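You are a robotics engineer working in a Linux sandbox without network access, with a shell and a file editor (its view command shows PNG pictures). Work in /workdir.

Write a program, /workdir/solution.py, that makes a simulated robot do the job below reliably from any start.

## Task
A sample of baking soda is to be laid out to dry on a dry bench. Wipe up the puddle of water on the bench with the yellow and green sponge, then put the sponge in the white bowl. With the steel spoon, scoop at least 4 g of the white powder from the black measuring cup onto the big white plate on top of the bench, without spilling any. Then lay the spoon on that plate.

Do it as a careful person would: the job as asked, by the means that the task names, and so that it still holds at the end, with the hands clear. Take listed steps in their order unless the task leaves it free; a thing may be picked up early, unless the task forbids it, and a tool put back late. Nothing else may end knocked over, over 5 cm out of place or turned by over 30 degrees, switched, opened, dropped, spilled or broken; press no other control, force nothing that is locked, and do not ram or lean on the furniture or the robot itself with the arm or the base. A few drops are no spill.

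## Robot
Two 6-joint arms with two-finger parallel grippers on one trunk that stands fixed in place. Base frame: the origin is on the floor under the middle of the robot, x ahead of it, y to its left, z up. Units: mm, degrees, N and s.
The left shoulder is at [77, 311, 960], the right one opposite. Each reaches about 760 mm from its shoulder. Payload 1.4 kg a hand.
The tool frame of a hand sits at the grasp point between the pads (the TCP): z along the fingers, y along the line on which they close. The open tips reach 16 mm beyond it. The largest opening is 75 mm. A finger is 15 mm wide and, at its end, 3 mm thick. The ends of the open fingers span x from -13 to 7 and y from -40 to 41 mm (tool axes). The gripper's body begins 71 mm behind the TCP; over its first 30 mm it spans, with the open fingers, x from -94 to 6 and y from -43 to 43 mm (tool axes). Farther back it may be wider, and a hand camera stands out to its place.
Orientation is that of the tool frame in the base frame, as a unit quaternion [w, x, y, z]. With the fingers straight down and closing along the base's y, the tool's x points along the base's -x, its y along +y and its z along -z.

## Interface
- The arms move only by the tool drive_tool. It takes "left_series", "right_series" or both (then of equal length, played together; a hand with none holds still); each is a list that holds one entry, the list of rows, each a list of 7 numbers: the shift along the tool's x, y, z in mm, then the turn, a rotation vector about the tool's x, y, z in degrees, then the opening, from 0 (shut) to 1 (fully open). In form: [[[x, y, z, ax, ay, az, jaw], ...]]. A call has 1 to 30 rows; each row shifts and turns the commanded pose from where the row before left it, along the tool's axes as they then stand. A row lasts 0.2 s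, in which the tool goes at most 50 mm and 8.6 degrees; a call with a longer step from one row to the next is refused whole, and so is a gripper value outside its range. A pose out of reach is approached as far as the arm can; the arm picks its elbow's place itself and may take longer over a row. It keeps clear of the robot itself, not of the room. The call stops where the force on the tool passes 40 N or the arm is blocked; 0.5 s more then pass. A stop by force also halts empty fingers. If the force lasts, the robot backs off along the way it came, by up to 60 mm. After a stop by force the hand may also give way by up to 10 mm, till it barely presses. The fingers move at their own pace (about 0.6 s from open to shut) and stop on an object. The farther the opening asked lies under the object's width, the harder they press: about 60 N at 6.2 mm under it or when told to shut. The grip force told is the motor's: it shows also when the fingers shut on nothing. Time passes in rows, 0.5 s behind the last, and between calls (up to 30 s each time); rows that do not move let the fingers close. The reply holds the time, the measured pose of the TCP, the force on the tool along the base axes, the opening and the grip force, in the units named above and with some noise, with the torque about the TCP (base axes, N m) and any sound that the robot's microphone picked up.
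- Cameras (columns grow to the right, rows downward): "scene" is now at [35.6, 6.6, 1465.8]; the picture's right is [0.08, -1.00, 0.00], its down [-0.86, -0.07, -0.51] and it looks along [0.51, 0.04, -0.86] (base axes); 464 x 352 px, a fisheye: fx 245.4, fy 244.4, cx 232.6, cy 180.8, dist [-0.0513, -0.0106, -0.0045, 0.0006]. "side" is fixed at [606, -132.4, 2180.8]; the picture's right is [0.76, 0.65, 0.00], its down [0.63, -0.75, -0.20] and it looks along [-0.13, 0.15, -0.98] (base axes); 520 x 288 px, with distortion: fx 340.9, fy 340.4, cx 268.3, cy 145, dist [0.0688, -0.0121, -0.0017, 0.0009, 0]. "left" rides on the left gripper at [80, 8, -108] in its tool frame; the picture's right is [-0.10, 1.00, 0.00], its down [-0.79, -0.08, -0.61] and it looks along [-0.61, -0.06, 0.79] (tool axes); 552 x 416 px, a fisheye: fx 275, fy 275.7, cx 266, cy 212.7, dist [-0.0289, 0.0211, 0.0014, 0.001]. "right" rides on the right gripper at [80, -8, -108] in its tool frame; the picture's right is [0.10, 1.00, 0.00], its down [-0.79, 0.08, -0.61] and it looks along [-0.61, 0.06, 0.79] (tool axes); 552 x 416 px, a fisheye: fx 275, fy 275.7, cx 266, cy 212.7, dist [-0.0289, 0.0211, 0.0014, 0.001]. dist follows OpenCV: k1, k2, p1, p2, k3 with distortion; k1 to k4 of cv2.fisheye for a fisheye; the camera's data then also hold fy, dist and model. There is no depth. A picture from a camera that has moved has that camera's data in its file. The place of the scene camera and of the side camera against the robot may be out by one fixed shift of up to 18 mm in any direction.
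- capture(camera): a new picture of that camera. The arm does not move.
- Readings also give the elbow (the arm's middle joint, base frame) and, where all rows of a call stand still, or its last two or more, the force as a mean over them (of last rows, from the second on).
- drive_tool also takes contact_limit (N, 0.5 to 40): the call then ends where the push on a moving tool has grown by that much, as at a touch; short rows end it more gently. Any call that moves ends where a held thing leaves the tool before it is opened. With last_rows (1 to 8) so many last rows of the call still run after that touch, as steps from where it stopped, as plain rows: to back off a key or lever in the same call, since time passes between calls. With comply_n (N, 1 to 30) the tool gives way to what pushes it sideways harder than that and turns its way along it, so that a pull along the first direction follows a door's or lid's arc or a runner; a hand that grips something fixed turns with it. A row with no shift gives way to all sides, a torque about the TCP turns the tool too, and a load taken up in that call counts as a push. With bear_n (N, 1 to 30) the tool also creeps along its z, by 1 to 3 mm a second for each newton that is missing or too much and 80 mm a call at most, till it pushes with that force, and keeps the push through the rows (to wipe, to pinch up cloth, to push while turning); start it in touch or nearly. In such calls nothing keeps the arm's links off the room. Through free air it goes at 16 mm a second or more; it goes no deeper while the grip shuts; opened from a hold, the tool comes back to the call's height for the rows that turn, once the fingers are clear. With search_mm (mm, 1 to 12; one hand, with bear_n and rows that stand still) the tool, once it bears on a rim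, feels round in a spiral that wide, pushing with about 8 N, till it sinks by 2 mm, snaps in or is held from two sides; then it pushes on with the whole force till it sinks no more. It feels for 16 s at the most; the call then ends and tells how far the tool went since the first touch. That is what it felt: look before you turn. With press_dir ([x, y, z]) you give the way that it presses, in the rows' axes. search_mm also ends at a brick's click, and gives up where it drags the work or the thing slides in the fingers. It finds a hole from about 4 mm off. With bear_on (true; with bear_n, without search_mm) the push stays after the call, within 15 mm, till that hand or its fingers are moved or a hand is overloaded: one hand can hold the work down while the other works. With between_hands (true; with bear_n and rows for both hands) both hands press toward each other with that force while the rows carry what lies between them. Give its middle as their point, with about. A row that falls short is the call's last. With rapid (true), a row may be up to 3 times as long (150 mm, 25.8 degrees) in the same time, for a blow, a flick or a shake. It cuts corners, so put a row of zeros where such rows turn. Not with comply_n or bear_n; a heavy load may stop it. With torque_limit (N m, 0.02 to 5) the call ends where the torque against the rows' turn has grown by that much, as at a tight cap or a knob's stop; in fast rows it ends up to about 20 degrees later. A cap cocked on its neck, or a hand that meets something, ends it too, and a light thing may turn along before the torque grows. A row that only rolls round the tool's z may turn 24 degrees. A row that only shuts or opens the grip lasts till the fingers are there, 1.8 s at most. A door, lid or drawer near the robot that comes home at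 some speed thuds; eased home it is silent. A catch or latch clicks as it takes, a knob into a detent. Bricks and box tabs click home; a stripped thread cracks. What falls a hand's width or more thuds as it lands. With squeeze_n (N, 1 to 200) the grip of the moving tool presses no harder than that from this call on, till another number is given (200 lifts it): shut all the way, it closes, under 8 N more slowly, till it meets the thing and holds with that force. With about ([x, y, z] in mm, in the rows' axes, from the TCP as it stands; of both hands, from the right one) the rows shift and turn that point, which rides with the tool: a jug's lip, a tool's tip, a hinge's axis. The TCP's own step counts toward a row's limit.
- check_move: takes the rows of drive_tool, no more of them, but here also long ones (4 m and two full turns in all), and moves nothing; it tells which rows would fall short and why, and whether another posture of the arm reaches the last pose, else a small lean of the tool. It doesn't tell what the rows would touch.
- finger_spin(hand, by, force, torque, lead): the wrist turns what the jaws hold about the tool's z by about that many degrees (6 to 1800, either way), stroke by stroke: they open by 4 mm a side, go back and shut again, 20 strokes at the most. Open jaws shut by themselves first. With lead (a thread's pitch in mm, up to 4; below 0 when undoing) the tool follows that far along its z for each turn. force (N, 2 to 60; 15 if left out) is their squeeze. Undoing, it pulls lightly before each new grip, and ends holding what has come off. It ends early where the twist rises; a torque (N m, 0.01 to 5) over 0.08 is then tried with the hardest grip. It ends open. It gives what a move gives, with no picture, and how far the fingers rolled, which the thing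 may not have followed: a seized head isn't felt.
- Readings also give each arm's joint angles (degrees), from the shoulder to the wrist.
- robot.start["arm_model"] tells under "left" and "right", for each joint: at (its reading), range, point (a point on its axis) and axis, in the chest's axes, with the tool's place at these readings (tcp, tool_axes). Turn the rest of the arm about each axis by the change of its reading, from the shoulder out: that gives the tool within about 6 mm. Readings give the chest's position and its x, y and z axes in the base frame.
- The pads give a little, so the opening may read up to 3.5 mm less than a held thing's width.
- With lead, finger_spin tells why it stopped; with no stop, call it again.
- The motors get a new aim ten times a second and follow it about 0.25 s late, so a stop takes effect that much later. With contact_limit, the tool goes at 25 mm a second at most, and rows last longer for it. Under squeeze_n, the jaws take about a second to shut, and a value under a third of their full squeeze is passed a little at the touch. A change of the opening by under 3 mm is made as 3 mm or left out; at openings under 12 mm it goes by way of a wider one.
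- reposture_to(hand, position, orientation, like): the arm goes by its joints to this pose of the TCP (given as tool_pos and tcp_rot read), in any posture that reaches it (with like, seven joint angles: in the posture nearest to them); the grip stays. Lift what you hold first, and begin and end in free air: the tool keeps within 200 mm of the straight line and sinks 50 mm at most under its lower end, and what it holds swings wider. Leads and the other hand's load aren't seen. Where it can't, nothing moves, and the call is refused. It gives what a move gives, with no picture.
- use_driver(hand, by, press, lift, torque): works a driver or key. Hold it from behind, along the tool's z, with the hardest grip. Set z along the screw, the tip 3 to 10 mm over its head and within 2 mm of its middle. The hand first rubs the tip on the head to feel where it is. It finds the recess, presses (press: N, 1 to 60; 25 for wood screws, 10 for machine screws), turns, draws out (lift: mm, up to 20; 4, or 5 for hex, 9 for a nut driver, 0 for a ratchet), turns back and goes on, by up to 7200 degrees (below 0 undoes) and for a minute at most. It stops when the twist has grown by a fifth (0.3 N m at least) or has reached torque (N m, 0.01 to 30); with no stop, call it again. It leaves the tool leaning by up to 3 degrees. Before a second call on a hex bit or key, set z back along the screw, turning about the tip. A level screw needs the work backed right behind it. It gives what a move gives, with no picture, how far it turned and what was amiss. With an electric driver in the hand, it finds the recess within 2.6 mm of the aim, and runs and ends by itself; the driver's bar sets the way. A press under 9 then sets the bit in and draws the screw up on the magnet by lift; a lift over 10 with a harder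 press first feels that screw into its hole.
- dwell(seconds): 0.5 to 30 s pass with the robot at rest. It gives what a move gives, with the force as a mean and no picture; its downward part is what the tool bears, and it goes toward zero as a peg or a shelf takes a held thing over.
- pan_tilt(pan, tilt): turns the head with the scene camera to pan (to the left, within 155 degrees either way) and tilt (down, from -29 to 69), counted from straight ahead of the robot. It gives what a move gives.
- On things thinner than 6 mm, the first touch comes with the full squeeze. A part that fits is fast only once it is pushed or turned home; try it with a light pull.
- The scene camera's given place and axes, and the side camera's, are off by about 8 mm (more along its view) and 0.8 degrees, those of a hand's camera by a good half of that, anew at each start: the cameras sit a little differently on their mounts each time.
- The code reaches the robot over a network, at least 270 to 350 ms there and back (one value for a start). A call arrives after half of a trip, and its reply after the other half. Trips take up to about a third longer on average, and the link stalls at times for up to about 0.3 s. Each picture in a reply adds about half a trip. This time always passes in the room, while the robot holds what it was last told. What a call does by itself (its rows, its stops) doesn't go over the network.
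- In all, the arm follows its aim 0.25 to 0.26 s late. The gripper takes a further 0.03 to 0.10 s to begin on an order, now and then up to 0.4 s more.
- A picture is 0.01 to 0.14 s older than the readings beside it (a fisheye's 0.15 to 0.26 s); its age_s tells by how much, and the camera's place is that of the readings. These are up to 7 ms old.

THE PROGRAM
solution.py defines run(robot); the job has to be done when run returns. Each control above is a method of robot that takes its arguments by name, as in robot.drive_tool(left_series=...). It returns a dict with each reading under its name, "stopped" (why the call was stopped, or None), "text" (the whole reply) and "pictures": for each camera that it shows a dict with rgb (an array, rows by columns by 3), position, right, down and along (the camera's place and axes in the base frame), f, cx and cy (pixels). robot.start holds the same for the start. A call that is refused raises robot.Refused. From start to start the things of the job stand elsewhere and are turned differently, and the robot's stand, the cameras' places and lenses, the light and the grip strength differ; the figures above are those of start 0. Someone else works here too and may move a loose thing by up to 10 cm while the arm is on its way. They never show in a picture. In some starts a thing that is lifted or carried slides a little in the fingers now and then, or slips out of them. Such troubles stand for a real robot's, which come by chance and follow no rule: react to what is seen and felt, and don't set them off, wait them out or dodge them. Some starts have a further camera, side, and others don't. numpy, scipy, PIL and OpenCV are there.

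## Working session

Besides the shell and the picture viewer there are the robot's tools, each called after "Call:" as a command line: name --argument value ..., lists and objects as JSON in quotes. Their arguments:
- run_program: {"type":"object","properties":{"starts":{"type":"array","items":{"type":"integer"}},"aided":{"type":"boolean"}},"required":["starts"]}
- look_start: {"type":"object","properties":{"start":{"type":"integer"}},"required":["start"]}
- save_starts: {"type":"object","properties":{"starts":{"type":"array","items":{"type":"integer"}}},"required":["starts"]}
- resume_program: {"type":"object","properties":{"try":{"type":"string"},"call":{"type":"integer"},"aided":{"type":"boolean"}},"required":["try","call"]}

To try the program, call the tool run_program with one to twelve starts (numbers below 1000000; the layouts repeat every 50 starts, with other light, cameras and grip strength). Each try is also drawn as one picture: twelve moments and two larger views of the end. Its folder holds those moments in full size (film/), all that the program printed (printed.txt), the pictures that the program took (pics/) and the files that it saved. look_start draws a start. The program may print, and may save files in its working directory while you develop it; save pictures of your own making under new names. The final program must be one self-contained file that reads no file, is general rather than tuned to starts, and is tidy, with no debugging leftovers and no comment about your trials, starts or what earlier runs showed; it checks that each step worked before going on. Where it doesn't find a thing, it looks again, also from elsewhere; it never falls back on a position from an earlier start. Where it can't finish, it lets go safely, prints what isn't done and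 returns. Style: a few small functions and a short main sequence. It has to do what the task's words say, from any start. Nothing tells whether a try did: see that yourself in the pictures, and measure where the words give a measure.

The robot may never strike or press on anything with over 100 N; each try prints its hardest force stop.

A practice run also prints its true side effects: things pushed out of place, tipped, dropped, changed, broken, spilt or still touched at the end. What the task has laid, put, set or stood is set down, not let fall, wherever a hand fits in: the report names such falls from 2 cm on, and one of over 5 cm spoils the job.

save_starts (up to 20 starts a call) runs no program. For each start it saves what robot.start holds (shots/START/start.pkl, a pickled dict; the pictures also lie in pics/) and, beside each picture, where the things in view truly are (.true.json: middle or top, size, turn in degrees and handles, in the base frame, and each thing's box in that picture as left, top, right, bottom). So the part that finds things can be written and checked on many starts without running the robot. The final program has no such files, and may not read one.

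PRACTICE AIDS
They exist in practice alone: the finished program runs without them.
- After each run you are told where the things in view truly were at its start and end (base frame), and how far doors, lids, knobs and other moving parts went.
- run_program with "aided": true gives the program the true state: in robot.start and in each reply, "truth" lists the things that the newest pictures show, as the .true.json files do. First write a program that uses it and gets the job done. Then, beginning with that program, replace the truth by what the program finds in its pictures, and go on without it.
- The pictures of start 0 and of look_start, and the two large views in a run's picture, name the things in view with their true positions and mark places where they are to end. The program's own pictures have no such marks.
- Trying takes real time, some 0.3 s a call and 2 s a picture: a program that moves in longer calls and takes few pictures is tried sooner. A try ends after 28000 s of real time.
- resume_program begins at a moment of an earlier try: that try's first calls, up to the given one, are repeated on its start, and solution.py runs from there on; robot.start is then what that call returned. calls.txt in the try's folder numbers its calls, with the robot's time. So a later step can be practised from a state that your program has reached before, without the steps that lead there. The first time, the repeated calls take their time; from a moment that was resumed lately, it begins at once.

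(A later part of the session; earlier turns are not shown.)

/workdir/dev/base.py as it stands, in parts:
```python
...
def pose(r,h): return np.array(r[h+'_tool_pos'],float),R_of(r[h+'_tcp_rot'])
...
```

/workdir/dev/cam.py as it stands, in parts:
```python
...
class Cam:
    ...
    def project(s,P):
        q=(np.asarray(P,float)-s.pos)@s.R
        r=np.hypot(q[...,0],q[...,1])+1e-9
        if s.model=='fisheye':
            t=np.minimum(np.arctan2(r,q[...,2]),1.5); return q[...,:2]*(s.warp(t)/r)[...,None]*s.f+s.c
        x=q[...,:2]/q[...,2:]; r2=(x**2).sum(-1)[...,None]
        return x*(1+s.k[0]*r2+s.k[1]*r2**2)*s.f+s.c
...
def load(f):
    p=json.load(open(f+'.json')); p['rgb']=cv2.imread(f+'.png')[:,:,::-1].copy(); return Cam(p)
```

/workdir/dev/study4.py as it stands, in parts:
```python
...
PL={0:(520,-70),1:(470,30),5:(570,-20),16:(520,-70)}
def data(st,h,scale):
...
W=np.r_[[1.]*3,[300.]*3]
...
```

```bash
cd /workdir; cat > dev/study6.py <<'E'
exec(open('dev/study4.py').read().split('for scale in')[0])
np.set_printoptions(precision=2)
for mode in ('base t','base t+grav','base t+r+grav','base t+grav+slack'):
  tot=[]
  for st in PL:
    for h in ('right','left'):
      D=data(st,h,1.04)
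      def row(d):
        B=np.eye(6)[:,:3]; o=[d[1],d[2],B]; pr=[np.radians(3)]*6+[8]*3+[np.radians(.6)]*3+[10]*3
        if 'grav' in mode: o.append((d[1]*d[3])[:,1:5]); pr+=[np.radians(1)]*4
        if 'slack' in mode: o.append((d[1]*np.tanh(d[3]/0.05))[:,1:6]); pr+=[np.radians(.5)]*5
        if '+r' in mode: o.append(np.eye(6)[:,3:5]); pr+=[np.radians(1)]*2
        return np.hstack(o)*W[:,None],1/np.array(pr)
      A=np.vstack([row(d)[0] for d in D]); pr=row(D[0])[1]; b=np.concatenate([d[0]*W for d in D])
      x=np.linalg.solve(A.T@A+np.diag(pr**2),A.T@b); r=(b-A@x).reshape(-1,6)/W; r[:,3:]=np.degrees(r[:,3:]); tot.append(r)
      if mode in('base t+grav',): print(st,h,'off',np.degrees(x[:6]),'cam',x[6:9],np.degrees(x[9:12]),'base',x[12:15],'grav',np.degrees(x[15:]),'res',r.std(0))
  print(mode,np.vstack(tot).std(0).round(2).tolist())
E
python3 dev/study6.py
```

```text
base t [2.87, 1.14, 0.84, 0.21, 0.19, 0.15]
0 right off [-0.09 -0.54 -0.28 -1.05  0.25 -3.31] cam [-1.82 -1.82 -6.94] [0.47 0.23 0.03] base [-7.17  4.61 -3.95] grav [ 0.04 -0.03  0.3   0.33] res [0.35 0.74 0.54 0.2  0.07 0.13]
0 left off [ 0.14 -0.72 -0.08  2.66 -0.14  2.41] cam [-4.46 -0.06  2.15] [-0.23  0.21  0.09] base [ 4.35  3.41 -7.98] grav [ 0.05 -0.2   0.47  0.48] res [0.43 0.65 0.71 0.13 0.04 0.16]
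1 right off [-1.14 -0.69 -0.52  3.97 -2.75 -1.28] cam [0.9  3.23 3.09] [-0.65 -0.22 -0.2 ] base [14.58  0.49 -8.4 ] grav [0.05 0.03 0.4  0.33] res [0.46 1.04 0.81 0.24 0.12 0.17]
1 left off [-0.03 -1.11 -0.12 -2.52  0.36 -0.45] cam [ 0.09 -1.42 -9.24] [-0.08  0.15  0.12] base [-13.35   0.26  -4.1 ] grav [ 0.08 -0.09  0.19  0.65] res [0.4  0.46 0.39 0.08 0.05 0.15]
5 right off [ 0.5  -0.89 -0.31 -3.72  1.75 -2.35] cam [ -2.72   1.8  -13.05] [-0.46  0.56  0.33] base [-14.97   4.57  -1.47] grav [0.06 0.05 0.22 0.3 ] res [0.52 0.91 0.55 0.16 0.11 0.15]
5 left off [ 0.62 -0.97  0.19 -0.3   2.35 -0.69] cam [ 0.78 -1.68  1.51] [0.32 0.28 0.25] base [-0.74 -2.92 -3.82] grav [ 0.05 -0.03  0.2   0.28] res [0.28 0.34 0.27 0.25 0.08 0.17]
16 right off [-0.19 -0.85  0.24 -0.31 -0.4   2.54] cam [ 3.33  0.76 -7.48] [-0.22 -0.04  0.07] base [-1.19 -0.15 -3.95] grav [ 0.05 -0.02  0.38  0.37] res [0.42 0.83 0.54 0.18 0.07 0.14]
16 left off [ 0.86  2.22 -5.02 12.88 -0.94  2.31] cam [-1.45  3.91 -3.28] [0.04 0.27 0.15] base [ 27.16  12.94 -28.02] grav [-0.09 -0.21 -0.41  0.98] res [9.95 2.88 1.56 0.31 0.44 0.14]
base t+grav [2.83, 1.12, 0.72, 0.2, 0.15, 0.16]
base t+r+grav [2.81, 1.12, 0.81, 0.12, 0.13, 0.14]
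base t+grav+slack [2.74, 1.15, 0.67, 0.2, 0.13, 0.15]
```

```bash
cd /workdir; python3 - <<'E'
import sys,pickle; sys.path.insert(0,'dev')
from cam import *; from base import *
ims=[]
for st in (0,1,5,16):
  L=pickle.load(open(f'runs/005_start{st}/log.pkl','rb'))
  for h in ('right','left'):
    S=[l for l in L[2:] if l[0]==h][:4]
    im=np.max([l[2]['rgb'] for l in S],0)[150:270,150:390]
    im=cv2.resize(im,None,fx=3,fy=3,interpolation=cv2.INTER_CUBIC)
    c=Cam(S[0][2]); p,R=pose(S[0][1],h)
    for y in (-37.5,37.5):
      for x,z in ((7,16),(-13,16),(0,16),(0,0),(7,0)):
        u=(c.project(p+R@[x,y,z])-[150,150]+.5)*3; cv2.circle(im,tuple(u.astype(int)),2,(255,0,0) if z else (0,255,0),-1)
    ims.append(im)
cv2.imwrite('out/a.png',np.vstack([np.hstack(ims[i:i+2]) for i in (0,2,4)])[:,:,::-1])
E
```

```text
(no output)
```

View /workdir/out/a.png

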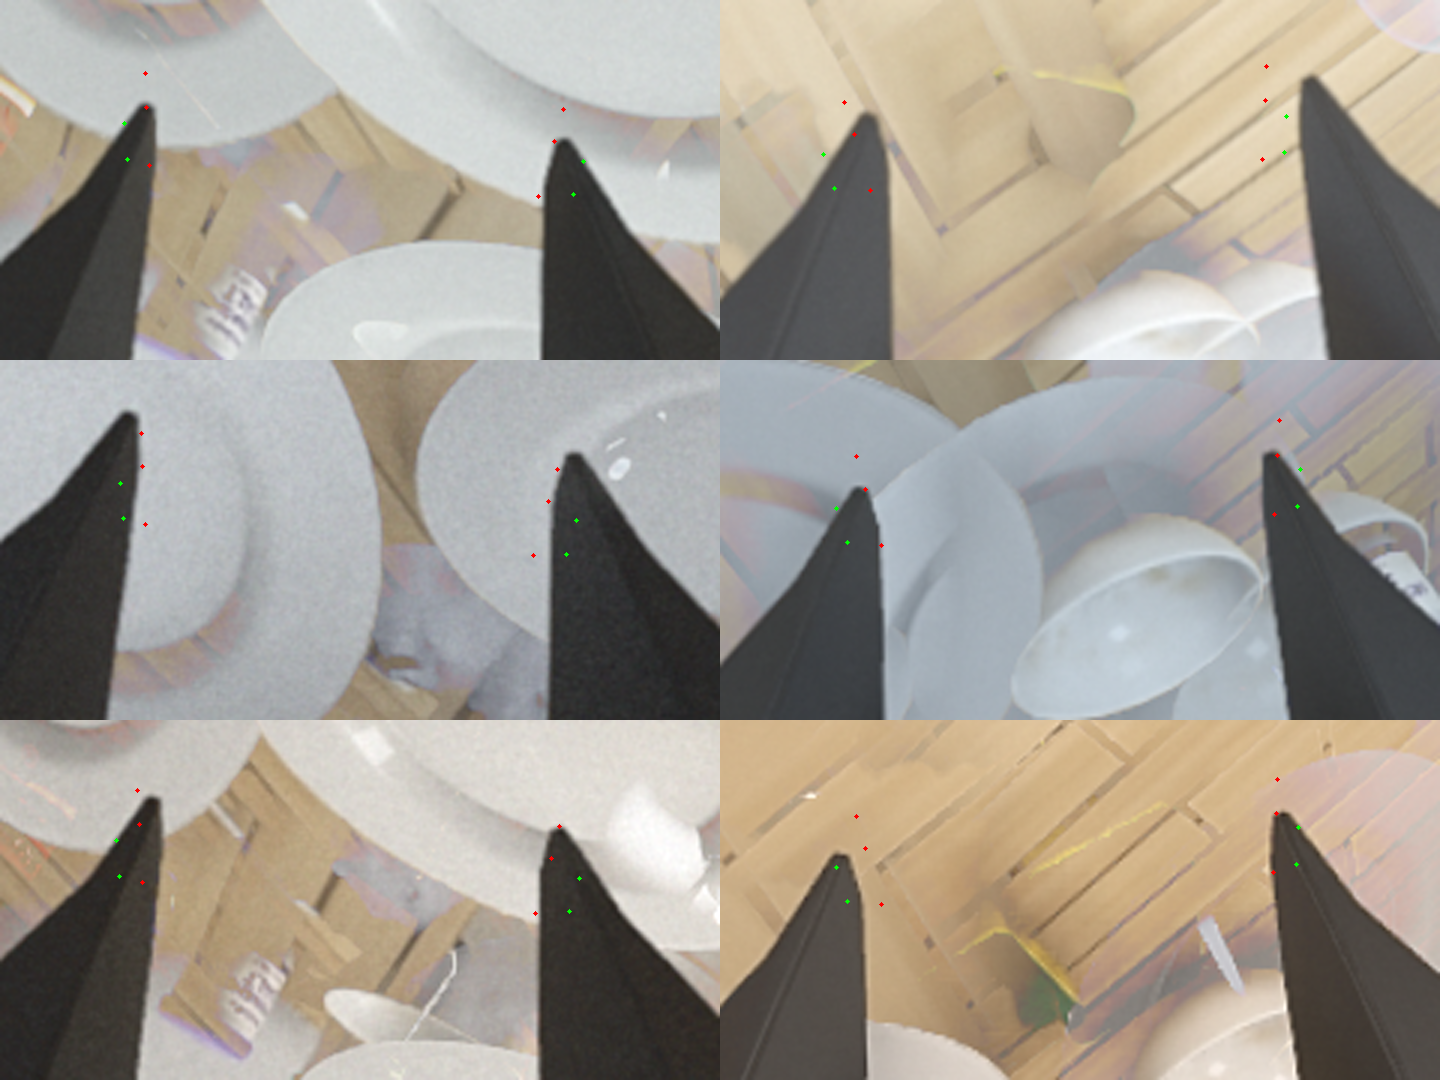

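```bash
cd /workdir; mkdir -p parts; cat > parts/10_core.py <<'E'
"""Wipe the puddle, put the sponge in the bowl, spoon powder onto the plate, lay the spoon there.

Lengths are in mm and angles in degrees, in the base frame. A pose is a 4 x 4 matrix.
"""
import cv2
import numpy as np
from scipy import ndimage
from scipy.optimize import least_squares
from scipy.spatial.transform import Rotation

# Sizes of the furniture and of the things of the job.
BENCH, PLANK = 800.0, 42.86
PLATE_RIM, PLATE_RADIUS = BENCH + 24, 134.5
BOWL_RIM, BOWL_RADIUS = BENCH + 67, 74.0
CUP_RIM, CUP_RADIUS = BENCH + 54.5, 41.0
SPONGE_TOP, SPONGE_SIZE = BENCH + 31, (90.0, 60.0)
OPEN_TIPS = np.array([[3.0, -39.0, 16.0], [3.0, 39.0, 16.0]])


class Trouble(Exception):
    """A step did not work and cannot be put right."""


# ---------------------------------------------------------------- geometry

def shift(x=0.0, y=0.0, z=0.0):
    pose = np.eye(4)
    pose[:3, 3] = x, y, z
    return pose


def turn(x=0.0, y=0.0, z=0.0):
    pose = np.eye(4)
    pose[:3, :3] = cv2.Rodrigues(np.radians([x, y, z]))[0]
    return pose


def frame(position, axes):
    left, _, right = np.linalg.svd(np.transpose(axes))
    pose = shift(*position)
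    pose[:3, :3] = left @ right
    return pose


def apply(pose, points):
    return np.asarray(points, float) @ pose[:3, :3].T + pose[:3, 3]


def step_between(start, end):
    """Shift and rotation vector from one pose to another, along the axes of the first."""
    step = np.linalg.inv(start) @ end
    return np.r_[step[:3, 3], Rotation.from_matrix(step[:3, :3]).as_rotvec(degrees=True)]


def heading_of(vector):
    return np.degrees(np.arctan2(vector[1], vector[0]))


def unit(heading):
    return np.array([np.cos(np.radians(heading)), np.sin(np.radians(heading))])


DOWN = turn(x=180)


# ---------------------------------------------------------------- pictures

class View:
    """A fisheye picture and the pose of its camera."""

    def __init__(self, picture):
        self.rgb = np.asarray(picture["rgb"], np.float32)
        self.pose = frame(picture["position"], [picture[k] for k in ("right", "down", "along")])
        self.focus = np.array([picture["f"], picture["fy"]])
        self.centre = np.array([picture["cx"], picture["cy"]])
        self.angles = np.linspace(0, 1.4, 1000)
        self.radii = self.angles * np.polyval([*picture["dist"][::-1], 1], self.angles ** 2)

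    def pixels(self, points):
        local = apply(np.linalg.inv(self.pose), points)
        side = np.linalg.norm(local[..., :2], axis=-1, keepdims=True) + 1e-9
        radius = np.interp(np.arctan2(side, local[..., 2:]), self.angles, self.radii)
        return local[..., :2] / side * radius * self.focus + self.centre

    def rays(self, pixels):
        """Directions through pixels, along the camera's axes."""
        flat = (np.asarray(pixels, float) - self.centre) / self.focus
        radius = np.linalg.norm(flat, axis=-1, keepdims=True) + 1e-9
        angle = np.interp(radius, self.radii, self.angles)
        return np.concatenate([flat / radius * np.sin(angle), np.cos(angle)], -1)

    def sample(self, points, image=None):
        """The picture at a two-dimensional array of points; zero outside it."""
        at = self.pixels(points).astype(np.float32)
        return cv2.remap(self.rgb if image is None else image, at, None, cv2.INTER_LINEAR)


def hit_level(pose, rays, height):
    """Where the rays of a camera meet a level plane."""
    rays = rays @ pose[:3, :3].T
    return pose[:3, 3] + rays * ((height - pose[2, 3]) / rays[..., 2:])


def wood_mask(rgb):
    red, green, blue = np.log(cv2.GaussianBlur(rgb, (0, 0), 1) + 4).transpose(2, 0, 1)
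    return (abs(red - blue - 0.5) < 0.36) & (abs(red - green - 0.18) < 0.17) & (red > np.log(45))


def seam_marks(view):
    """Rays through the dark lines in the bench top, and the normals of those lines' planes."""
    grey = np.log(view.rgb.mean(2) + 8)
    gx, gy, xx, xy, yy = (ndimage.gaussian_filter(grey, 1.1, order=order)
                          for order in ((0, 1), (1, 0), (0, 2), (1, 1), (2, 0)))
    strength = (xx + yy) / 2 + np.hypot((xx - yy) / 2, xy)
    angle = np.arctan2(2 * xy, xx - yy) / 2
    across = np.stack([np.cos(angle), np.sin(angle)], -1)
    offset = -(gx * across[..., 0] + gy * across[..., 1]) / np.maximum(strength, 1e-6)
    row, col = np.nonzero((strength > 0.02) & (abs(offset) < 0.55))
    across = across[row, col]
    at = np.c_[col, row] + across * offset[row, col, None]
    rays = view.rays(at)
    keep = rays @ view.pose[2, :3] < -0.4
    for side in (-4, 4):
        keep &= ndimage.map_coordinates(wood_mask(view.rgb), (at + side * across).T[::-1], order=0)
    normals = np.cross(rays, view.rays(at + across[:, ::-1] * [-1, 1]))[keep]
    return rays[keep], normals / np.linalg.norm(normals, axis=1, keepdims=True)


def pose_from_seams(view):
    """The camera's true turn, height and place across the planks; None if too few seams show."""
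    rays, normals = seam_marks(view)
    if len(rays) < 400:
        return None
    pose = view.pose.copy()
    for width in (0.2, 0.12, 0.08, 0.06, 0.05):
        now = normals @ pose[:3, :3].T
        lengthwise = abs(now[:, 0]) > abs(now[:, 1])
        lines = np.eye(3)[lengthwise.astype(int)]
        miss, slope = (now * lines).sum(1), np.cross(now, lines)
        weighted = slope.T / (1 + (miss / width) ** 2) ** 2
        change = np.linalg.solve(weighted @ slope + 0.3 * np.eye(3), -weighted @ miss)
        pose[:3, :3] = turn(*np.degrees(change))[:3, :3] @ pose[:3, :3]
    rays = rays[lengthwise & (abs(miss) < 0.12)]

    def varied(change):
        return shift(*pose[:3, 3]) @ shift(change[0], 0, change[1]) @ turn(*change[2:]) @ shift(*-pose[:3, 3]) @ pose

    def phases(change):
        return np.exp(2j * np.pi * hit_level(varied(change), rays, BENCH)[:, 0] / PLANK)

    best = max(([0, rise, 0, pitch, 0] for rise in range(-27, 28, 3) for pitch in range(-2, 3)),
               key=lambda change: abs(phases(change).sum()))
    best[0] = -np.angle(phases(best).sum()) * PLANK / (2 * np.pi)
    blur = (rays @ pose[2, :3]) ** -2 * (pose[2, 3] - BENCH) / view.focus[0]
    for width in (2.0, 0.6):
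        fit = least_squares(lambda change: np.angle(phases(change)) * PLANK / (2 * np.pi) / blur,
                            best, loss="cauchy", f_scale=width, max_nfev=15)
        best = fit.x
    return varied(best) if len(rays) > 300 and np.mean(abs(fit.fun) < 1) > 0.7 else None


def fingertip_rays(views, tool):
    """Rays to the two open fingertips, which stay dark in every picture; None if they blend in."""
    grey = cv2.GaussianBlur(np.max([view.rgb.mean(2) for view in views], 0), (0, 0), 0.7)
    tips = []
    for col, row in views[-1].pixels(apply(tool, OPEN_TIPS)).astype(int):
        patch = cv2.resize(grey[row - 28:row + 36, col - 28:col + 28], None, fx=4, fy=4)
        dark, bright = np.percentile(patch, [3, 70])
        labels = ndimage.label(patch < dark + 0.4 * (bright - dark))[0]
        rows, cols = np.nonzero(labels == np.bincount(labels[-1], minlength=2)[1:].argmax() + 1)
        if bright < 1.5 * dark or len(rows) == 0 or rows.min() < 8:
            return None
        tips.append(np.array([cols[rows < rows.min() + 6].mean(), rows.min()]) / 4 + [col - 28.4, row - 28.4])
    return views[-1].rays(tips) if 120 < np.linalg.norm(tips[0] - tips[1]) < 175 else None


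# ---------------------------------------------------------------- arms

class Arm:
    """An arm that learns from its camera how far its readings are off, and moves by true poses."""

    JOINTS = [0, 1, 3, 4, 5, 6]
    # Expected size of each error: six joint zeros, the height, the seams' place, the camera's mount.
    SPREAD = np.array([1, 1, 1, 3, 3, 3, 8, 1000, 4, 4, 8, 0.5, 0.5, 0.5])

    def __init__(self, robot, side):
        self.robot, self.side, self.reply = robot, side, robot.start
        model = robot.start["arm_model"][side]
        chest = shift(*robot.start["chest position"])
        self.rest, self.limits, self.axes, points = (
            np.array(model[key], float)[self.JOINTS] for key in ("at", "range", "axis", "point"))
        self.points = apply(chest, points)
        self.rest_tool = chest @ frame(model["tcp"], model["tool_axes"])
        self.errors = np.zeros(len(self.SPREAD))
        self.sightings, self.open_views, self.tips = [], [], None
        self.aim, self.jaw = self.read_pose(), 1.0

    def read(self, name):
        return np.array(self.reply[f"{self.side}_{name}"], float)

    def joints(self):
        return self.read("joint angles")[self.JOINTS]

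    def read_pose(self):
        return frame(self.read("tool_pos"), Rotation.from_quat(np.roll(self.read("tcp_rot"), -1)).as_matrix().T)

    def links(self, joints):
        """How each link has moved from its place at the start."""
        links = [np.eye(4)]
        for point, axis, angle in zip(self.points, self.axes, joints - self.rest):
            move = turn(*axis * angle)
            move[:3, 3] = point - move[:3, :3] @ point
            links.append(links[-1] @ move)
        return np.array(links[1:])

    def correction(self, joints, errors):
        """Takes a read pose at these joint readings to the true pose."""
        return shift(z=errors[6]) @ self.links(joints + errors[:6])[-1] @ np.linalg.inv(self.links(joints)[-1])

    def pose(self):
        return self.correction(self.joints(), self.errors) @ self.read_pose()

    def solve(self, pose, joints=None, margin=1.5):
        """Joint readings that put the tool truly at a pose; None if it is out of reach."""
        joints = self.joints() if joints is None else joints
        for _ in range(40):
            links = self.links(joints + self.errors[:6])
            tool = shift(z=self.errors[6]) @ links[-1] @ self.rest_tool
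            twist = Rotation.from_matrix(pose[:3, :3] @ tool[:3, :3].T).as_rotvec()
            miss = np.r_[pose[:3, 3] - tool[:3, 3], 200 * twist]
            if np.linalg.norm(miss) < 0.1:
                return joints
            axes = np.einsum("nij,nj->ni", links[:, :3, :3], self.axes)
            points = np.einsum("nij,nj->ni", links[:, :3, :3], self.points) + links[:, :3, 3]
            slope = np.c_[np.cross(axes, tool[:3, 3] - points), 200 * axes]
            change = np.degrees(np.linalg.solve(slope @ slope.T + 50 * np.eye(6), slope @ miss))
            moved = np.clip(joints + change * min(1, 25 / abs(change).max()),
                            self.limits[:, 0] + margin, self.limits[:, 1] - margin)
            if abs(moved - joints).max() < 0.002:
                break
            joints = moved
        return None

    def camera_pose(self, joints, given, errors):
        return self.correction(joints, errors) @ given @ shift(*errors[8:11]) @ turn(*errors[11:])

    def misfit(self, errors):
        misses = [errors / self.SPREAD]
        for joints, given, seen in self.sightings:
            camera = self.camera_pose(joints, given, errors)
            gap = camera[:3, 3] - seen[:3, 3]
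            across = (gap[0] + errors[7] + PLANK / 2) % PLANK - PLANK / 2
            misses += [[across / 0.7, gap[2] / 0.7], step_between(camera, seen)[3:] / 0.2]
        if self.tips is not None:
            mount, rays = self.tips
            tips = apply(np.linalg.inv(mount @ shift(*errors[8:11]) @ turn(*errors[11:])), OPEN_TIPS)
            misses.append(np.cross(tips, rays).ravel() / 0.4)
        return np.concatenate(misses)

    def look(self):
        """A picture with its true camera pose; each one also improves the arm's calibration."""
        view = View(self.robot.capture(camera=self.side)["pictures"][self.side])
        joints, given = self.joints(), view.pose
        if self.read("finger_gap") > 74 and len(self.open_views) < 5:
            self.open_views.append(view)
            rays = fingertip_rays(self.open_views, self.read_pose())
            if rays is not None:
                self.tips = np.linalg.inv(self.read_pose()) @ given, rays
        view.pose = self.camera_pose(joints, given, self.errors)
        seen = pose_from_seams(view)
        if seen is not None:
            if not self.sightings:
                self.errors[7] = seen[0, 3] - given[0, 3]
            self.sightings = self.sightings[:6] + self.sightings[6:][-8:] + [(joints, given, seen)]
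            self.errors = least_squares(self.misfit, self.errors, loss="soft_l1", f_scale=2,
                                        x_scale=np.minimum(self.SPREAD, 8), max_nfev=12).x
            view.pose = self.camera_pose(joints, given, self.errors)
        view.seen = seen
        return view

    def drive(self, aims, **options):
        """Sends one row for each aim (a pose as read); tells whether the call was stopped."""
        for first in range(0, len(aims), 30):
            part = aims[first:first + 30]
            rows = [[*map(float, step_between(a, b)), self.jaw] for a, b in zip([self.aim] + part, part)]
            self.reply = self.robot.drive_tool(**{f"{self.side}_series": [rows]}, **options)
            self.aim = part[-1]
            if self.reply["stopped"]:
                self.aim = self.read_pose()
                return True
        return False

    def follow(self, poses, speed=36.0, **options):
        """Moves through true poses at up to speed mm a row, easing in and out."""
        knots = [self.joints()]
        for pose in poses:
            knots.append(self.solve(pose, knots[-1]))
            if knots[-1] is None:
                raise Trouble(f"the {self.side} arm cannot reach {pose[:3, 3].round()}")
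        fine = np.vstack([np.linspace(a, b, 8, endpoint=False) for a, b in zip(knots, knots[1:])] + [knots[-1]])
        tools = [self.links(joints)[-1] @ self.rest_tool for joints in fine]
        steps = np.array([step_between(a, b) for a, b in zip(tools, tools[1:])])
        lengths = np.maximum(np.linalg.norm(steps[:, :3], axis=1), 6 * np.linalg.norm(steps[:, 3:], axis=1))
        way = np.r_[0, np.cumsum(lengths + 1e-6)]
        count = int(way[-1] / speed) + 3
        pace = np.cumsum(np.minimum(np.minimum(np.arange(1, count + 1), np.arange(count, 0, -1)), 3))
        path = np.transpose([np.interp(pace / pace[-1] * way[-1], way, column) for column in fine.T])
        return self.drive([self.links(joints)[-1] @ self.rest_tool for joints in path], **options)

    def straight(self, pose, speed=25.0, **options):
        """Moves along a straight line."""
        start = self.pose()
        step = step_between(start, pose)
        parts = int(np.linalg.norm(step * [1, 1, 1, 3, 3, 3]) / 25) + 1
        return self.follow([start @ shift(*step[:3] * k / parts) @ turn(*step[3:] * k / parts)
                            for k in range(1, parts + 1)], speed, **options)

    def grip(self, opening, **options):
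        self.jaw = opening / 75
        self.drive([self.aim] * 4, **options)
        return float(self.read("finger_gap"))
E
cat > dev/dbg.py <<'E'


# ---- development only
import pickle as _pk, time as _tm
np.set_printoptions(precision=1, suppress=True, linewidth=170)
LOG=[]
_look=Arm.look
def _look2(self):
    t=_tm.process_time(); v=_look(self)
    LOG.append(dict(side=self.side,rgb=v.rgb.astype(np.uint8),pose=v.pose,tool=self.pose(),seen=v.seen,t=self.reply['time_s'],focus=v.focus,centre=v.centre,radii=v.radii,gap=self.read('finger_gap')))
    if VERB:
        if v.seen is None: print('  look',len(LOG)-1,self.side,'no seams')
        else:
            g=v.pose[:3,3]-v.seen[:3,3]; print('  look',len(LOG)-1,self.side,'res',np.array([(g[0]+self.errors[7]+PLANK/2)%PLANK-PLANK/2,g[2]]),step_between(v.pose,v.seen)[3:],'err',self.errors,self.tips is not None,round(_tm.process_time()-t,1))
    return v
Arm.look=_look2
VERB=True
def dump(): _pk.dump(LOG,open('log.pkl','wb'))
def show(a,msg=''):
    p=a.pose(); print(msg,'t',a.reply['time_s'],'pos',p[:3,3],'lag',a.read_pose()[:3,3]-a.aim[:3,3],step_between(a.aim,a.read_pose())[3:],'F',a.read('force'),'gap',a.read('finger_gap'),a.read('gripper_force'),a.reply['stopped'])
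E
cat > dev/e1.py <<'E'
def run(robot):
    L,R=Arm(robot,'left'),Arm(robot,'right')
    def P(x,y,z,h=180,tilt=0,roll=0): return shift(x,y,z)@turn(z=h)@DOWN@turn(y=tilt)@turn(x=roll)
    R.look(); L.look()
    L.follow([P(250,440,1000)]); show(L)
    for p in (P(330,-150,960),P(420,-250,950,120,20),P(420,-250,930,100,-20),P(330,-200,930,250,20),P(330,-250,900,180,0)):
        R.follow([p]); R.look(); show(R,p[:3,3])
    for i in range(5):
        R.drive([R.aim@shift(z=-1.5)]); show(R,'up1.5')
    for i in range(5):
        R.drive([R.aim@shift(y=2)]); show(R,'y2')
    R.straight(P(330,-330,835)); show(R); R.look()
    for lim in (3,6):
        R.straight(P(330,-330,800),speed=4,contact_limit=lim); show(R,'touch'); print(R.reply['text'][:300].split('time_s')[0])
        R.drive([R.aim]*2); show(R,'rest'); R.look()
        R.drive([R.aim@shift(z=-10),R.aim@shift(z=-20)]); show(R,'up20')
    R.straight(P(330,-330,930))
    dump()
E
cat parts/10_core.py dev/dbg.py dev/e1.py > solution.py
```

```text
(no output)
```

Call:
run_program --starts '[5,1]' --aided true

```text
start 5: the program crashed; ended at 5 s after 5 calls; force stops 0; side effects: sponge was laid on the spill, not wiped over it; picture: runs/006_start5/film.png
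truly, at the start (base frame, mm): sponge middle [552.0, 188.0, 816.0]; used cereal bowl middle [716.0, 229.0, 834.0], turned -102.0 degrees; spoon middle [370.0, -75.0, 809.0], turned -85.0 degrees; measuring cup middle [488.0, -218.0, 828.0], turned 2.0 degrees; dinner plate middle [570.0, -20.0, 812.0], turned -90.0 degrees; cutlery basket middle [496.0, 796.0, 833.0], turned 0.0 degrees
truly, at the end (base frame, mm): sponge middle [552.0, 188.0, 816.0]; used cereal bowl middle [716.0, 229.0, 834.0], turned -102.0 degrees; spoon middle [370.0, -75.0, 809.0], turned -85.0 degrees; measuring cup middle [488.0, -218.0, 828.0], turned 2.0 degrees; dinner plate middle [570.0, -20.0, 812.0], turned -90.0 degrees
  look 0 right res [-0.  -0.1] [-0.  0. -0.] err [  0.3  -1.1  -0.9  -2.8   1.4  -2.5   9.3 -31.2   3.4   2.   11.5  -0.2   0.2  -0.1] True 0.1
  look 1 left res [-0.  -0.1] [0. 0. 0.] err [ 0.1 -0.3 -0.3  1.6  3.  -1.1  7.7  0.1  0.1  1.  -6.1  0.   0.   0. ] False 0.1
 t 2.9 pos [ 249.7  442.8 1000. ] lag [-0.3  2.8 -0.1] [ 0.   0.6 -0.1] F [2.9 2.7 0.9] gap 75.0 0.0 None
  look 2 right res [0.4 1. ] [-0.2  0.1 -0.1] err [  0.1   0.2  -0.1  -5.1   1.4  -3.1   3.8 -27.5  -1.    3.6  -7.6  -0.2  -0.1   0.2] True 0.1
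[ 330. -150.  960.] t 4.5 pos [ 335.7 -148.4  948.2] lag [0.3 0.7 4.3] [-0.1 -0.8 -0. ] F [1.2 1.  1.9] gap 75.0 0.0 None
Traceback (most recent call last):
  File "solution.py", line 348, in run
    R.follow([p]); R.look(); show(R,p[:3,3])
    ~~~~~~~~^^^^^
  File "solution.py", line 299, in follow
    raise Trouble(f"the {self.side} arm cannot reach {pose[:3, 3].round()}")
<run_path>.Trouble: the right arm cannot reach [ 420. -250.  950.]

start 1: the program ran to its end; ended at 53 s after 34 calls; force stops 0; side effects: sponge was laid on the spill, not wiped over it; picture: runs/006_start1/film.png
truly, at the start (base frame, mm): sponge middle [437.0, 258.0, 816.0]; used cereal bowl middle [620.0, 230.0, 834.0], turned -90.0 degrees; spoon middle [297.0, -143.0, 809.0], turned 94.0 degrees; measuring cup middle [429.0, -215.0, 828.0], turned -141.0 degrees; dinner plate middle [470.0, 30.0, 812.0], turned -90.0 degrees; left bench drawer middle [440.0, 232.0, 674.0], slid to 0.0 (shut 0.0, open 420.0); toothbrush middle [735.0, 150.0, 808.0], turned -85.0 degrees
truly, at the end (base frame, mm): sponge middle [437.0, 258.0, 816.0]; used cereal bowl middle [620.0, 230.0, 834.0], turned -90.0 degrees; spoon middle [297.0, -143.0, 809.0], turned 94.0 degrees; measuring cup middle [429.0, -215.0, 828.0], turned -141.0 degrees; dinner plate middle [470.0, 30.0, 812.0], turned -90.0 degrees; right bench drawer middle [440.0, -413.0, 674.0], slid to 0.0 (shut 0.0, open 420.0); used mug middle [350.0, -618.0, 847.0], turned -90.0 degrees; left bench drawer middle [440.0, 232.0, 674.0], slid to 0.0 (shut 0.0, open 420.0)
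truly, parts that move: left bench drawer slides from 0 (shut) to 420 (open) mm: 0 at the start, 0 to 0 on the way, 0 at the end; right bench drawer slides from 0 (shut) to 420 (open) mm: 0 at the start, 0 to 0 on the way, 0 at the end; kitchen scale tare button slides from 0 (shut) to 2 (open) mm: -0 at the start, -0 to -0 on the way, -0 at the end
9.5] lag [-1.  -1.4 -3.7] [ 0.5  0.6 -0.5] F [ 1.8  1.6 -1.1] gap 75.0 0.0 None
up1.5 t 28.7 pos [ 329.3 -251.6  900.6] lag [-1.4 -1.4 -4.1] [ 0.5  0.6 -0.5] F [-1.6  0.  -1.8] gap 75.0 0.0 None
up1.5 t 29.7 pos [ 328.3 -251.9  900.9] lag [-2.3 -1.8 -5.3] [ 0.6  0.8 -0.6] F [ 0.7  0.5 -1.6] gap 75.0 0.0 None
up1.5 t 30.8 pos [ 327.9 -252.   902.1] lag [-2.6 -2.  -5.6] [ 0.6  0.9 -0.6] F [ 1.8  0.8 -2.8] gap 75.0 0.1 None
y2 t 31.8 pos [ 327.6 -250.3  902.5] lag [-2.9 -2.3 -5.2] [ 0.6  0.9 -0.5] F [-2.  -0.6 -3.7] gap 75.0 0.1 None
y2 t 32.8 pos [ 328.7 -249.4  903.3] lag [-1.8 -3.3 -4.2] [ 0.5  0.8 -0.3] F [-1.7 -0.9 -2.7] gap 75.0 0.0 None
y2 t 33.9 pos [ 328.6 -247.1  903.4] lag [-1.9 -2.8 -4. ] [ 0.5  0.6 -0.3] F [-3.1 -1.9 -3.2] gap 75.0 0.1 None
y2 t 34.9 pos [ 328.7 -245.7  903.8] lag [-1.8 -3.3 -3.6] [ 0.5  0.6 -0.3] F [-1.6 -1.3 -2.1] gap 75.0 0.0 None
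y2 t 36.0 pos [ 329.9 -243.1  905. ] lag [-0.5 -2.6 -2.3] [ 0.3  0.3 -0.3] F [-2.  -1.1 -1.8] gap 75.0 0.0 None
 t 38.2 pos [ 332.2 -329.8  838.7] lag [2.3 0.4 4. ] [ 0.4 -0.8  0.4] F [0.4 1.  1.7] gap 75.0 0.1 None
  look 7 right res [ 0.2 -1.1] [-0.1  0.3  0.1] err [ -0.5  -0.4   0.8   2.8  -2.9  -0.4  -2.8 -16.6  -0.6   4.1   4.7  -0.8  -0.2  -0.5] True 0.2
touch t 40.2 pos [ 332.1 -328.9  839.6] lag [0. 0. 0.] [-0. -0.  0.] F [-0.5  0.   0.6] gap 75.0 0.0 stopped in row 2 (right hand): the force on the tool changed by as much as was asked; the commanded pose now lies on the row's line, as far along as the tool got

rest t 41.4 pos [ 332.1 -328.9  839.6] lag [0. 0. 0.] [-0. -0.  0.] F [ 0.2  0.4 -0.3] gap 75.0 0.0 None
  look 8 right res [ 0.1 -0.6] [-0.1  0.2  0.1] err [ -0.5  -0.3   0.9   2.7  -2.9  -0.3  -1.5 -16.6  -0.7   3.9   4.8  -0.9  -0.1  -0.4] True 0.2
up20 t 43.3 pos [ 327.4 -328.5  855. ] lag [-3.4 -1.3 -5. ] [0.  0.9 0.1] F [-0.9  1.1 -3.9] gap 75.0 0.1 None
touch t 47.0 pos [ 330.8 -329.8  814.9] lag [0. 0. 0.] [ 0. -0.  0.] F [-2.4  1.2  1.1] gap 75.0 0.1 stopped in row 14 (right hand): the force on the tool changed by as much as was asked; the commanded pose now lies on the row's line, as far along as the tool got

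rest t 48.3 pos [ 330.6 -329.7  814.7] lag [-0.2  0.1 -0.2] [ 0. -0.  0.] F [ 2.2 -0.6  0.7] gap 75.0 0.1 None
  look 9 right res [-0.2 -0.1] [-0.1  0.2  0.1] err [ -0.4  -0.3   1.    2.7  -3.   -0.3  -1.4 -16.4  -0.8   3.8   4.9  -0.9  -0.1  -0.4] True 0.2
up20 t 50.2 pos [ 323.4 -329.   828.8] lag [-6.2 -0.7 -6.2] [-0.1  1.  -0.1] F [ 0.6  0.5 -3.4] gap 75.0 0.0 None
```

```bash
cd /workdir; cat > dev/e2.py <<'E'
VERB=False
def run(robot):
    L,R=Arm(robot,'left'),Arm(robot,'right')
    def P(x,y,z,h=180,tilt=0,roll=0): return shift(x,y,z)@turn(z=h)@DOWN@turn(y=tilt)@turn(x=roll)
    L.follow([P(250,440,1000)])
    rng=np.random.default_rng(0); D=[]
    for A,sg,N in ((R,-1,40),(L,1,16)):
        n=0
        while n<N:
            p=P(rng.uniform(300,500),sg*rng.uniform(150,330),rng.uniform(910,960),rng.uniform(80,200),rng.uniform(-30,30))
            q=A.solve(p,margin=5)
            if q is None: continue
            q0=A.joints(); A.follow([p],speed=[36,12][n%2]); D.append((sg,n%2,q0,q,A.joints())); n+=1
        A.follow([P(250,sg*420,1000)])
    _pk.dump(D,open('fr.pkl','wb'))
    print(list(R.reply))
    p=R.read_pose(); r=robot.reposture_to(hand='right',position=list(R.read('tool_pos')),orientation=list(R.read('tcp_rot'))); print(r['text'][:100],r['time_s']-R.reply['time_s'],np.array(r['right_tool_pos'])-p[:3,3])
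E
cat parts/10_core.py dev/dbg.py dev/e2.py > solution.py
```

```text
(no output)
```

Call:
run_program --starts '[5,1]' --aided true

```text
start 5: the program ran to its end; ended at 280 s after 68 calls; force stops 0; side effects: sponge was laid on the spill, not wiped over it; picture: runs/007_start5/film.png
truly, at the start (base frame, mm): sponge middle [552.0, 188.0, 816.0]; used cereal bowl middle [716.0, 229.0, 834.0], turned -102.0 degrees; spoon middle [370.0, -75.0, 809.0], turned -85.0 degrees; measuring cup middle [488.0, -218.0, 828.0], turned 2.0 degrees; dinner plate middle [570.0, -20.0, 812.0], turned -90.0 degrees; cutlery basket middle [496.0, 796.0, 833.0], turned 0.0 degrees
truly, at the end (base frame, mm): sponge middle [552.0, 188.0, 816.0]; used cereal bowl middle [716.0, 229.0, 834.0], turned -102.0 degrees; spoon middle [370.0, -75.0, 809.0], turned -85.0 degrees; measuring cup middle [488.0, -218.0, 828.0], turned 2.0 degrees; dinner plate middle [570.0, -20.0, 812.0], turned -90.0 degrees; used mug middle [450.0, -668.0, 847.0], turned -90.0 degrees; right bench drawer middle [540.0, -463.0, 674.0], slid to 0.0 (shut 0.0, open 420.0)
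truly, parts that move: right bench drawer slides from 0 (shut) to 420 (open) mm: 0 at the start, 0 to 0 on the way, 0 at the end; left bench drawer slides from 0 (shut) to 420 (open) mm: 0 at the start, 0 to 0 on the way, 0 at the end; kitchen scale tare button slides from 0 (shut) to 2 (open) mm: -0 at the start, -0 to -0 on the way, -0 at the end
['stopped', 'text', 'time_s', 'left_tool_pos', 'left_tcp_rot', 'left_force', 'left_wrist_torque', 'left_finger_gap', 'left_gripper_force', 'left_joint angles', 'left_elbow', 'right_tool_pos', 'right_tcp_rot', 'right_force', 'right_wrist_torque', 'right_finger_gap', 'right_gripper_force', 'right_joint angles', 'right_elbow', "right joints allow a turn about the tool's z of", 'chest position', 'chest axes', 'head pan, tilt', 'truth', 'pictures']
time_s: 280.2
left_tool_pos: [252.6, 420.1, 1000.1]
left_tcp_rot: [0.002, -0.001, 1.0, 0.001]
left_f 76.0 [ 0.8 -0.5  1.4]

start 1: the program ran to its end; ended at 278 s after 68 calls; force stops 0; side effects: sponge was laid on the spill, not wiped over it; picture: runs/007_start1/film.png
truly, at the start (base frame, mm): sponge middle [437.0, 258.0, 816.0]; used cereal bowl middle [620.0, 230.0, 834.0], turned -90.0 degrees; spoon middle [297.0, -143.0, 809.0], turned 94.0 degrees; measuring cup middle [429.0, -215.0, 828.0], turned -141.0 degrees; dinner plate middle [470.0, 30.0, 812.0], turned -90.0 degrees; left bench drawer middle [440.0, 232.0, 674.0], slid to 0.0 (shut 0.0, open 420.0); toothbrush middle [735.0, 150.0, 808.0], turned -85.0 degrees
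truly, at the end (base frame, mm): sponge middle [437.0, 258.0, 816.0]; used cereal bowl middle [620.0, 230.0, 834.0], turned -90.0 degrees; spoon middle [297.0, -143.0, 809.0], turned 94.0 degrees; measuring cup middle [429.0, -215.0, 828.0], turned -141.0 degrees; dinner plate middle [470.0, 30.0, 812.0], turned -90.0 degrees; used mug middle [350.0, -618.0, 847.0], turned -90.0 degrees; right bench drawer middle [440.0, -413.0, 674.0], slid to 0.0 (shut 0.0, open 420.0); left bench drawer middle [440.0, 232.0, 674.0], slid to 0.0 (shut 0.0, open 420.0)
truly, parts that move: left bench drawer slides from 0 (shut) to 420 (open) mm: 0 at the start, 0 to 0 on the way, 0 at the end; right bench drawer slides from 0 (shut) to 420 (open) mm: 0 at the start, 0 to 0 on the way, 0 at the end
['stopped', 'text', 'time_s', 'left_tool_pos', 'left_tcp_rot', 'left_force', 'left_wrist_torque', 'left_finger_gap', 'left_gripper_force', 'left_joint angles', 'left_elbow', 'right_tool_pos', 'right_tcp_rot', 'right_force', 'right_wrist_torque', 'right_finger_gap', 'right_gripper_force', 'right_joint angles', 'right_elbow', "right joints allow a turn about the tool's z of", 'chest position', 'chest axes', 'head pan, tilt', 'truth', 'pictures']
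time_s: 277.8
left_tool_pos: [252.7, 419.7, 999.6]
left_tcp_rot: [0.002, 0.001, 1.0, 0.001]
left_for 75.10000000000002 [ 0.9 -1.1  1.5]
```

```bash
cd /workdir; python3 - <<'E'
import pickle,numpy as np
np.set_printoptions(precision=2,suppress=True,linewidth=170)
for st in (5,1):
    D=pickle.load(open(f'runs/007_start{st}/fr.pkl','rb'))
    for sg in (-1,1):
      for sl in (0,1):
        d=[x for x in D if x[0]==sg and x[1]==sl]; mv=np.array([x[3]-x[2] for x in d]); lag=np.array([x[4]-x[3] for x in d])
        out=[]
        for j in range(6):
            k=abs(mv[:,j])>2; A=np.c_[np.ones(k.sum()),np.sign(mv[k,j])]; x=np.linalg.lstsq(A,lag[k,j],rcond=None)[0]; out.append((*x,(lag[k,j]-A@x).std()))
        out=np.array(out); print(st,sg,sl,'bias',out[:,0],'fric',out[:,1],'res',out[:,2])
E
```

```text
5 -1 0 bias [-0.13  0.18 -0.11  0.09 -0.13 -0.13] fric [-0.3  -0.58 -0.4  -0.2  -0.31 -0.28] res [0.09 0.19 0.24 0.19 0.14 0.19]
5 -1 1 bias [-0.11  0.26 -0.27  0.08 -0.12 -0.12] fric [-0.26 -0.62 -0.53 -0.28 -0.35 -0.3 ] res [0.1  0.17 0.19 0.15 0.15 0.18]
5 1 0 bias [ 0.04 -0.01 -0.06  0.13 -0.04  0.03] fric [-0.23 -0.62 -0.37 -0.25 -0.36 -0.24] res [0.01 0.2  0.23 0.21 0.13 0.09]
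5 1 1 bias [ 0.08 -0.09 -0.    0.09  0.05  0.05] fric [-0.16 -0.48 -0.35 -0.08 -0.39 -0.43] res [0.05 0.14 0.05 0.12 0.06 0.13]
1 -1 0 bias [-0.01  0.19 -0.09  0.2   0.18  0.04] fric [-0.27 -0.55 -0.29 -0.21 -0.36 -0.41] res [0.13 0.18 0.26 0.18 0.15 0.13]
1 -1 1 bias [-0.02  0.19 -0.07  0.17  0.12  0.08] fric [-0.26 -0.65 -0.44 -0.28 -0.35 -0.34] res [0.11 0.13 0.25 0.19 0.16 0.14]
1 1 0 bias [-0.01  0.19  0.01  0.09  0.04 -0.07] fric [-0.13 -0.63 -0.5  -0.13 -0.34 -0.3 ] res [0.1  0.19 0.27 0.19 0.03 0.11]
1 1 1 bias [ 0.02  0.02  0.1  -0.08  0.2   0.03] fric [-0.22 -0.46 -0.35 -0.14 -0.34 -0.37] res [0.05 0.13 0.16 0.12 0.12 0.12]
```

```bash
cd /workdir; cat > dev/gtv.py <<'E'
import sys,pickle,json,glob; sys.path.insert(0,'/workdir/dev')
import numpy as np
PL={0:(520,-70),1:(470,30),5:(570,-20),16:(520,-70)}
def truth(st):
    T={}
    for f in glob.glob(f'/workdir/shots/{st%50}/pics/*.true.json'):
        for t in json.load(open(f))['things']: T[t['name']]=t
    return T
def gtviews(View,st,sides=('right','left','scene')):
    xs,js,gt=pickle.load(open('/workdir/out/gt.pkl','rb')); L=pickle.load(open(f'/workdir/runs/005_start{st}/log.pkl','rb')); out=[]
    for k in range(1,len(L)):
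        if L[k][0] not in sides or (st==16 and (k in (5,7) or L[k][0]=='left')): continue
        v=View(L[k][2]); p,R=gt[st,k]; o=np.array([*PL[st],800.]); v.pose[:3,3]=o+(p-(o+[-4.9,-1.2,0]))*1.04; v.pose[:3,:3]=R; v.side=L[k][0]; out.append(v)
    return out
E
cat > dev/carve.py <<'E'
exec(open('parts/10_core.py').read()); exec(open('dev/gtv.py').read())
s=np.arange(-105,105,.5); acc={}
for st in (0,1,5,16):
    t=truth(st)['spoon']; F=shift(*t['centre'][:2],800)@turn(z=t['yaw'])
    for v in gtviews(View,st,('right',)):
        if np.linalg.norm(v.pose[:3,3]-F[:3,3])>380: continue
        lg=np.log(v.rgb+4); w=lg[...,0]-lg[...,2]; sc=np.clip((np.median(w[wood_mask(v.rgb)])-w)/0.3,0,1).astype(np.float32)
        ok=np.zeros_like(sc); ok[5:175,40:-40]=1; ok[5:300,215:320]=1
        zs=np.arange(0,26,1.); ys=np.arange(-25,25,.5)
        G=np.stack(np.meshgrid(s,ys,zs,indexing='ij'),-1).reshape(len(s),-1,3); P=apply(F,G)
        a=v.sample(P,sc); o=v.sample(P,ok)
        acc[0]=acc.get(0,0)+a*o; acc[1]=acc.get(1,0)+o
V=(acc[0]/acc[1]).reshape(len(s),len(ys),len(zs))
top=V.max(2).T; side=V[:,46:54].mean(1).T[::-1]; side2=V[:,[20,80]].mean(1).T[::-1]
im=np.vstack([cv2.resize(top,None,fx=4,fy=4),cv2.resize(side,(1680,208)),cv2.resize(side2,(1680,208))]); im=cv2.applyColorMap((np.clip(im,0,1)*255).astype(np.uint8),cv2.COLORMAP_JET)
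for x in range(-100,101,10): cv2.putText(im,str(x),(int((x+105)*8)-8,12),0,.4,(255,255,255),1); cv2.line(im,(int((x+105)*8),14),(int((x+105)*8),22),(255,255,255))
cv2.imwrite('out/a.png',im)
for x in range(-96,97,6):
    i=int((x+105)*2); sl=V[i]; wz=(sl>0.55).sum(0)*.5; z=sl.clip(0.5,1).sum(0).argmax(); print(x,'z',z,'w',wz[z],'yc',round((ys*(sl[:,z]>.55)).sum()/max(1,(sl[:,z]>.55).sum()),1),end=' | ')
E
python3 dev/carve.py
```

```text
-96 z 0 w 0.0 yc 0.0 | -90 z 0 w 11.0 yc 0.2 | -84 z 0 w 12.0 yc 0.2 | -78 z 0 w 11.5 yc 0.0 | -72 z 0 w 11.5 yc 0.0 | -66 z 1 w 11.5 yc 0.0 | -60 z 1 w 11.5 yc 0.0 | -54 z 2 w 11.5 yc 0.0 | -48 z 4 w 11.0 yc -0.2 | -42 z 5 w 10.5 yc 0.0 | -36 z 6 w 10.0 yc 0.2 | -30 z 8 w 9.5 yc 0.0 | -24 z 8 w 9.0 yc 0.2 | -18 z 10 w 8.0 yc 0.2 | -12 z 11 w 7.5 yc 0.0 | -6 z 12 w 6.5 yc 0.0 | 0 z 13 w 6.0 yc 0.2 | 6 z 14 w 6.0 yc 0.2 | 12 z 15 w 5.0 yc 0.2 | 18 z 16 w 5.0 yc 0.2 | 24 z 15 w 5.5 yc 0.5 | 30 z 14 w 7.0 yc 0.8 | 36 z 5 w 18.5 yc 1.5 | 42 z 13 w 25.0 yc -0.2 | 48 z 10 w 33.0 yc -0.2 | 54 z 8 w 37.0 yc 0.2 | 60 z 8 w 39.5 yc 0.5 | 66 z 10 w 38.5 yc 0.5 | 72 z 13 w 36.0 yc 0.2 | 78 z 13 w 32.0 yc 0.8 | 84 z 15 w 26.5 yc 0.5 | 90 z 15 w 17.0 yc 0.8 | 96 z 25 w 0.0 yc 0.0 | 
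```

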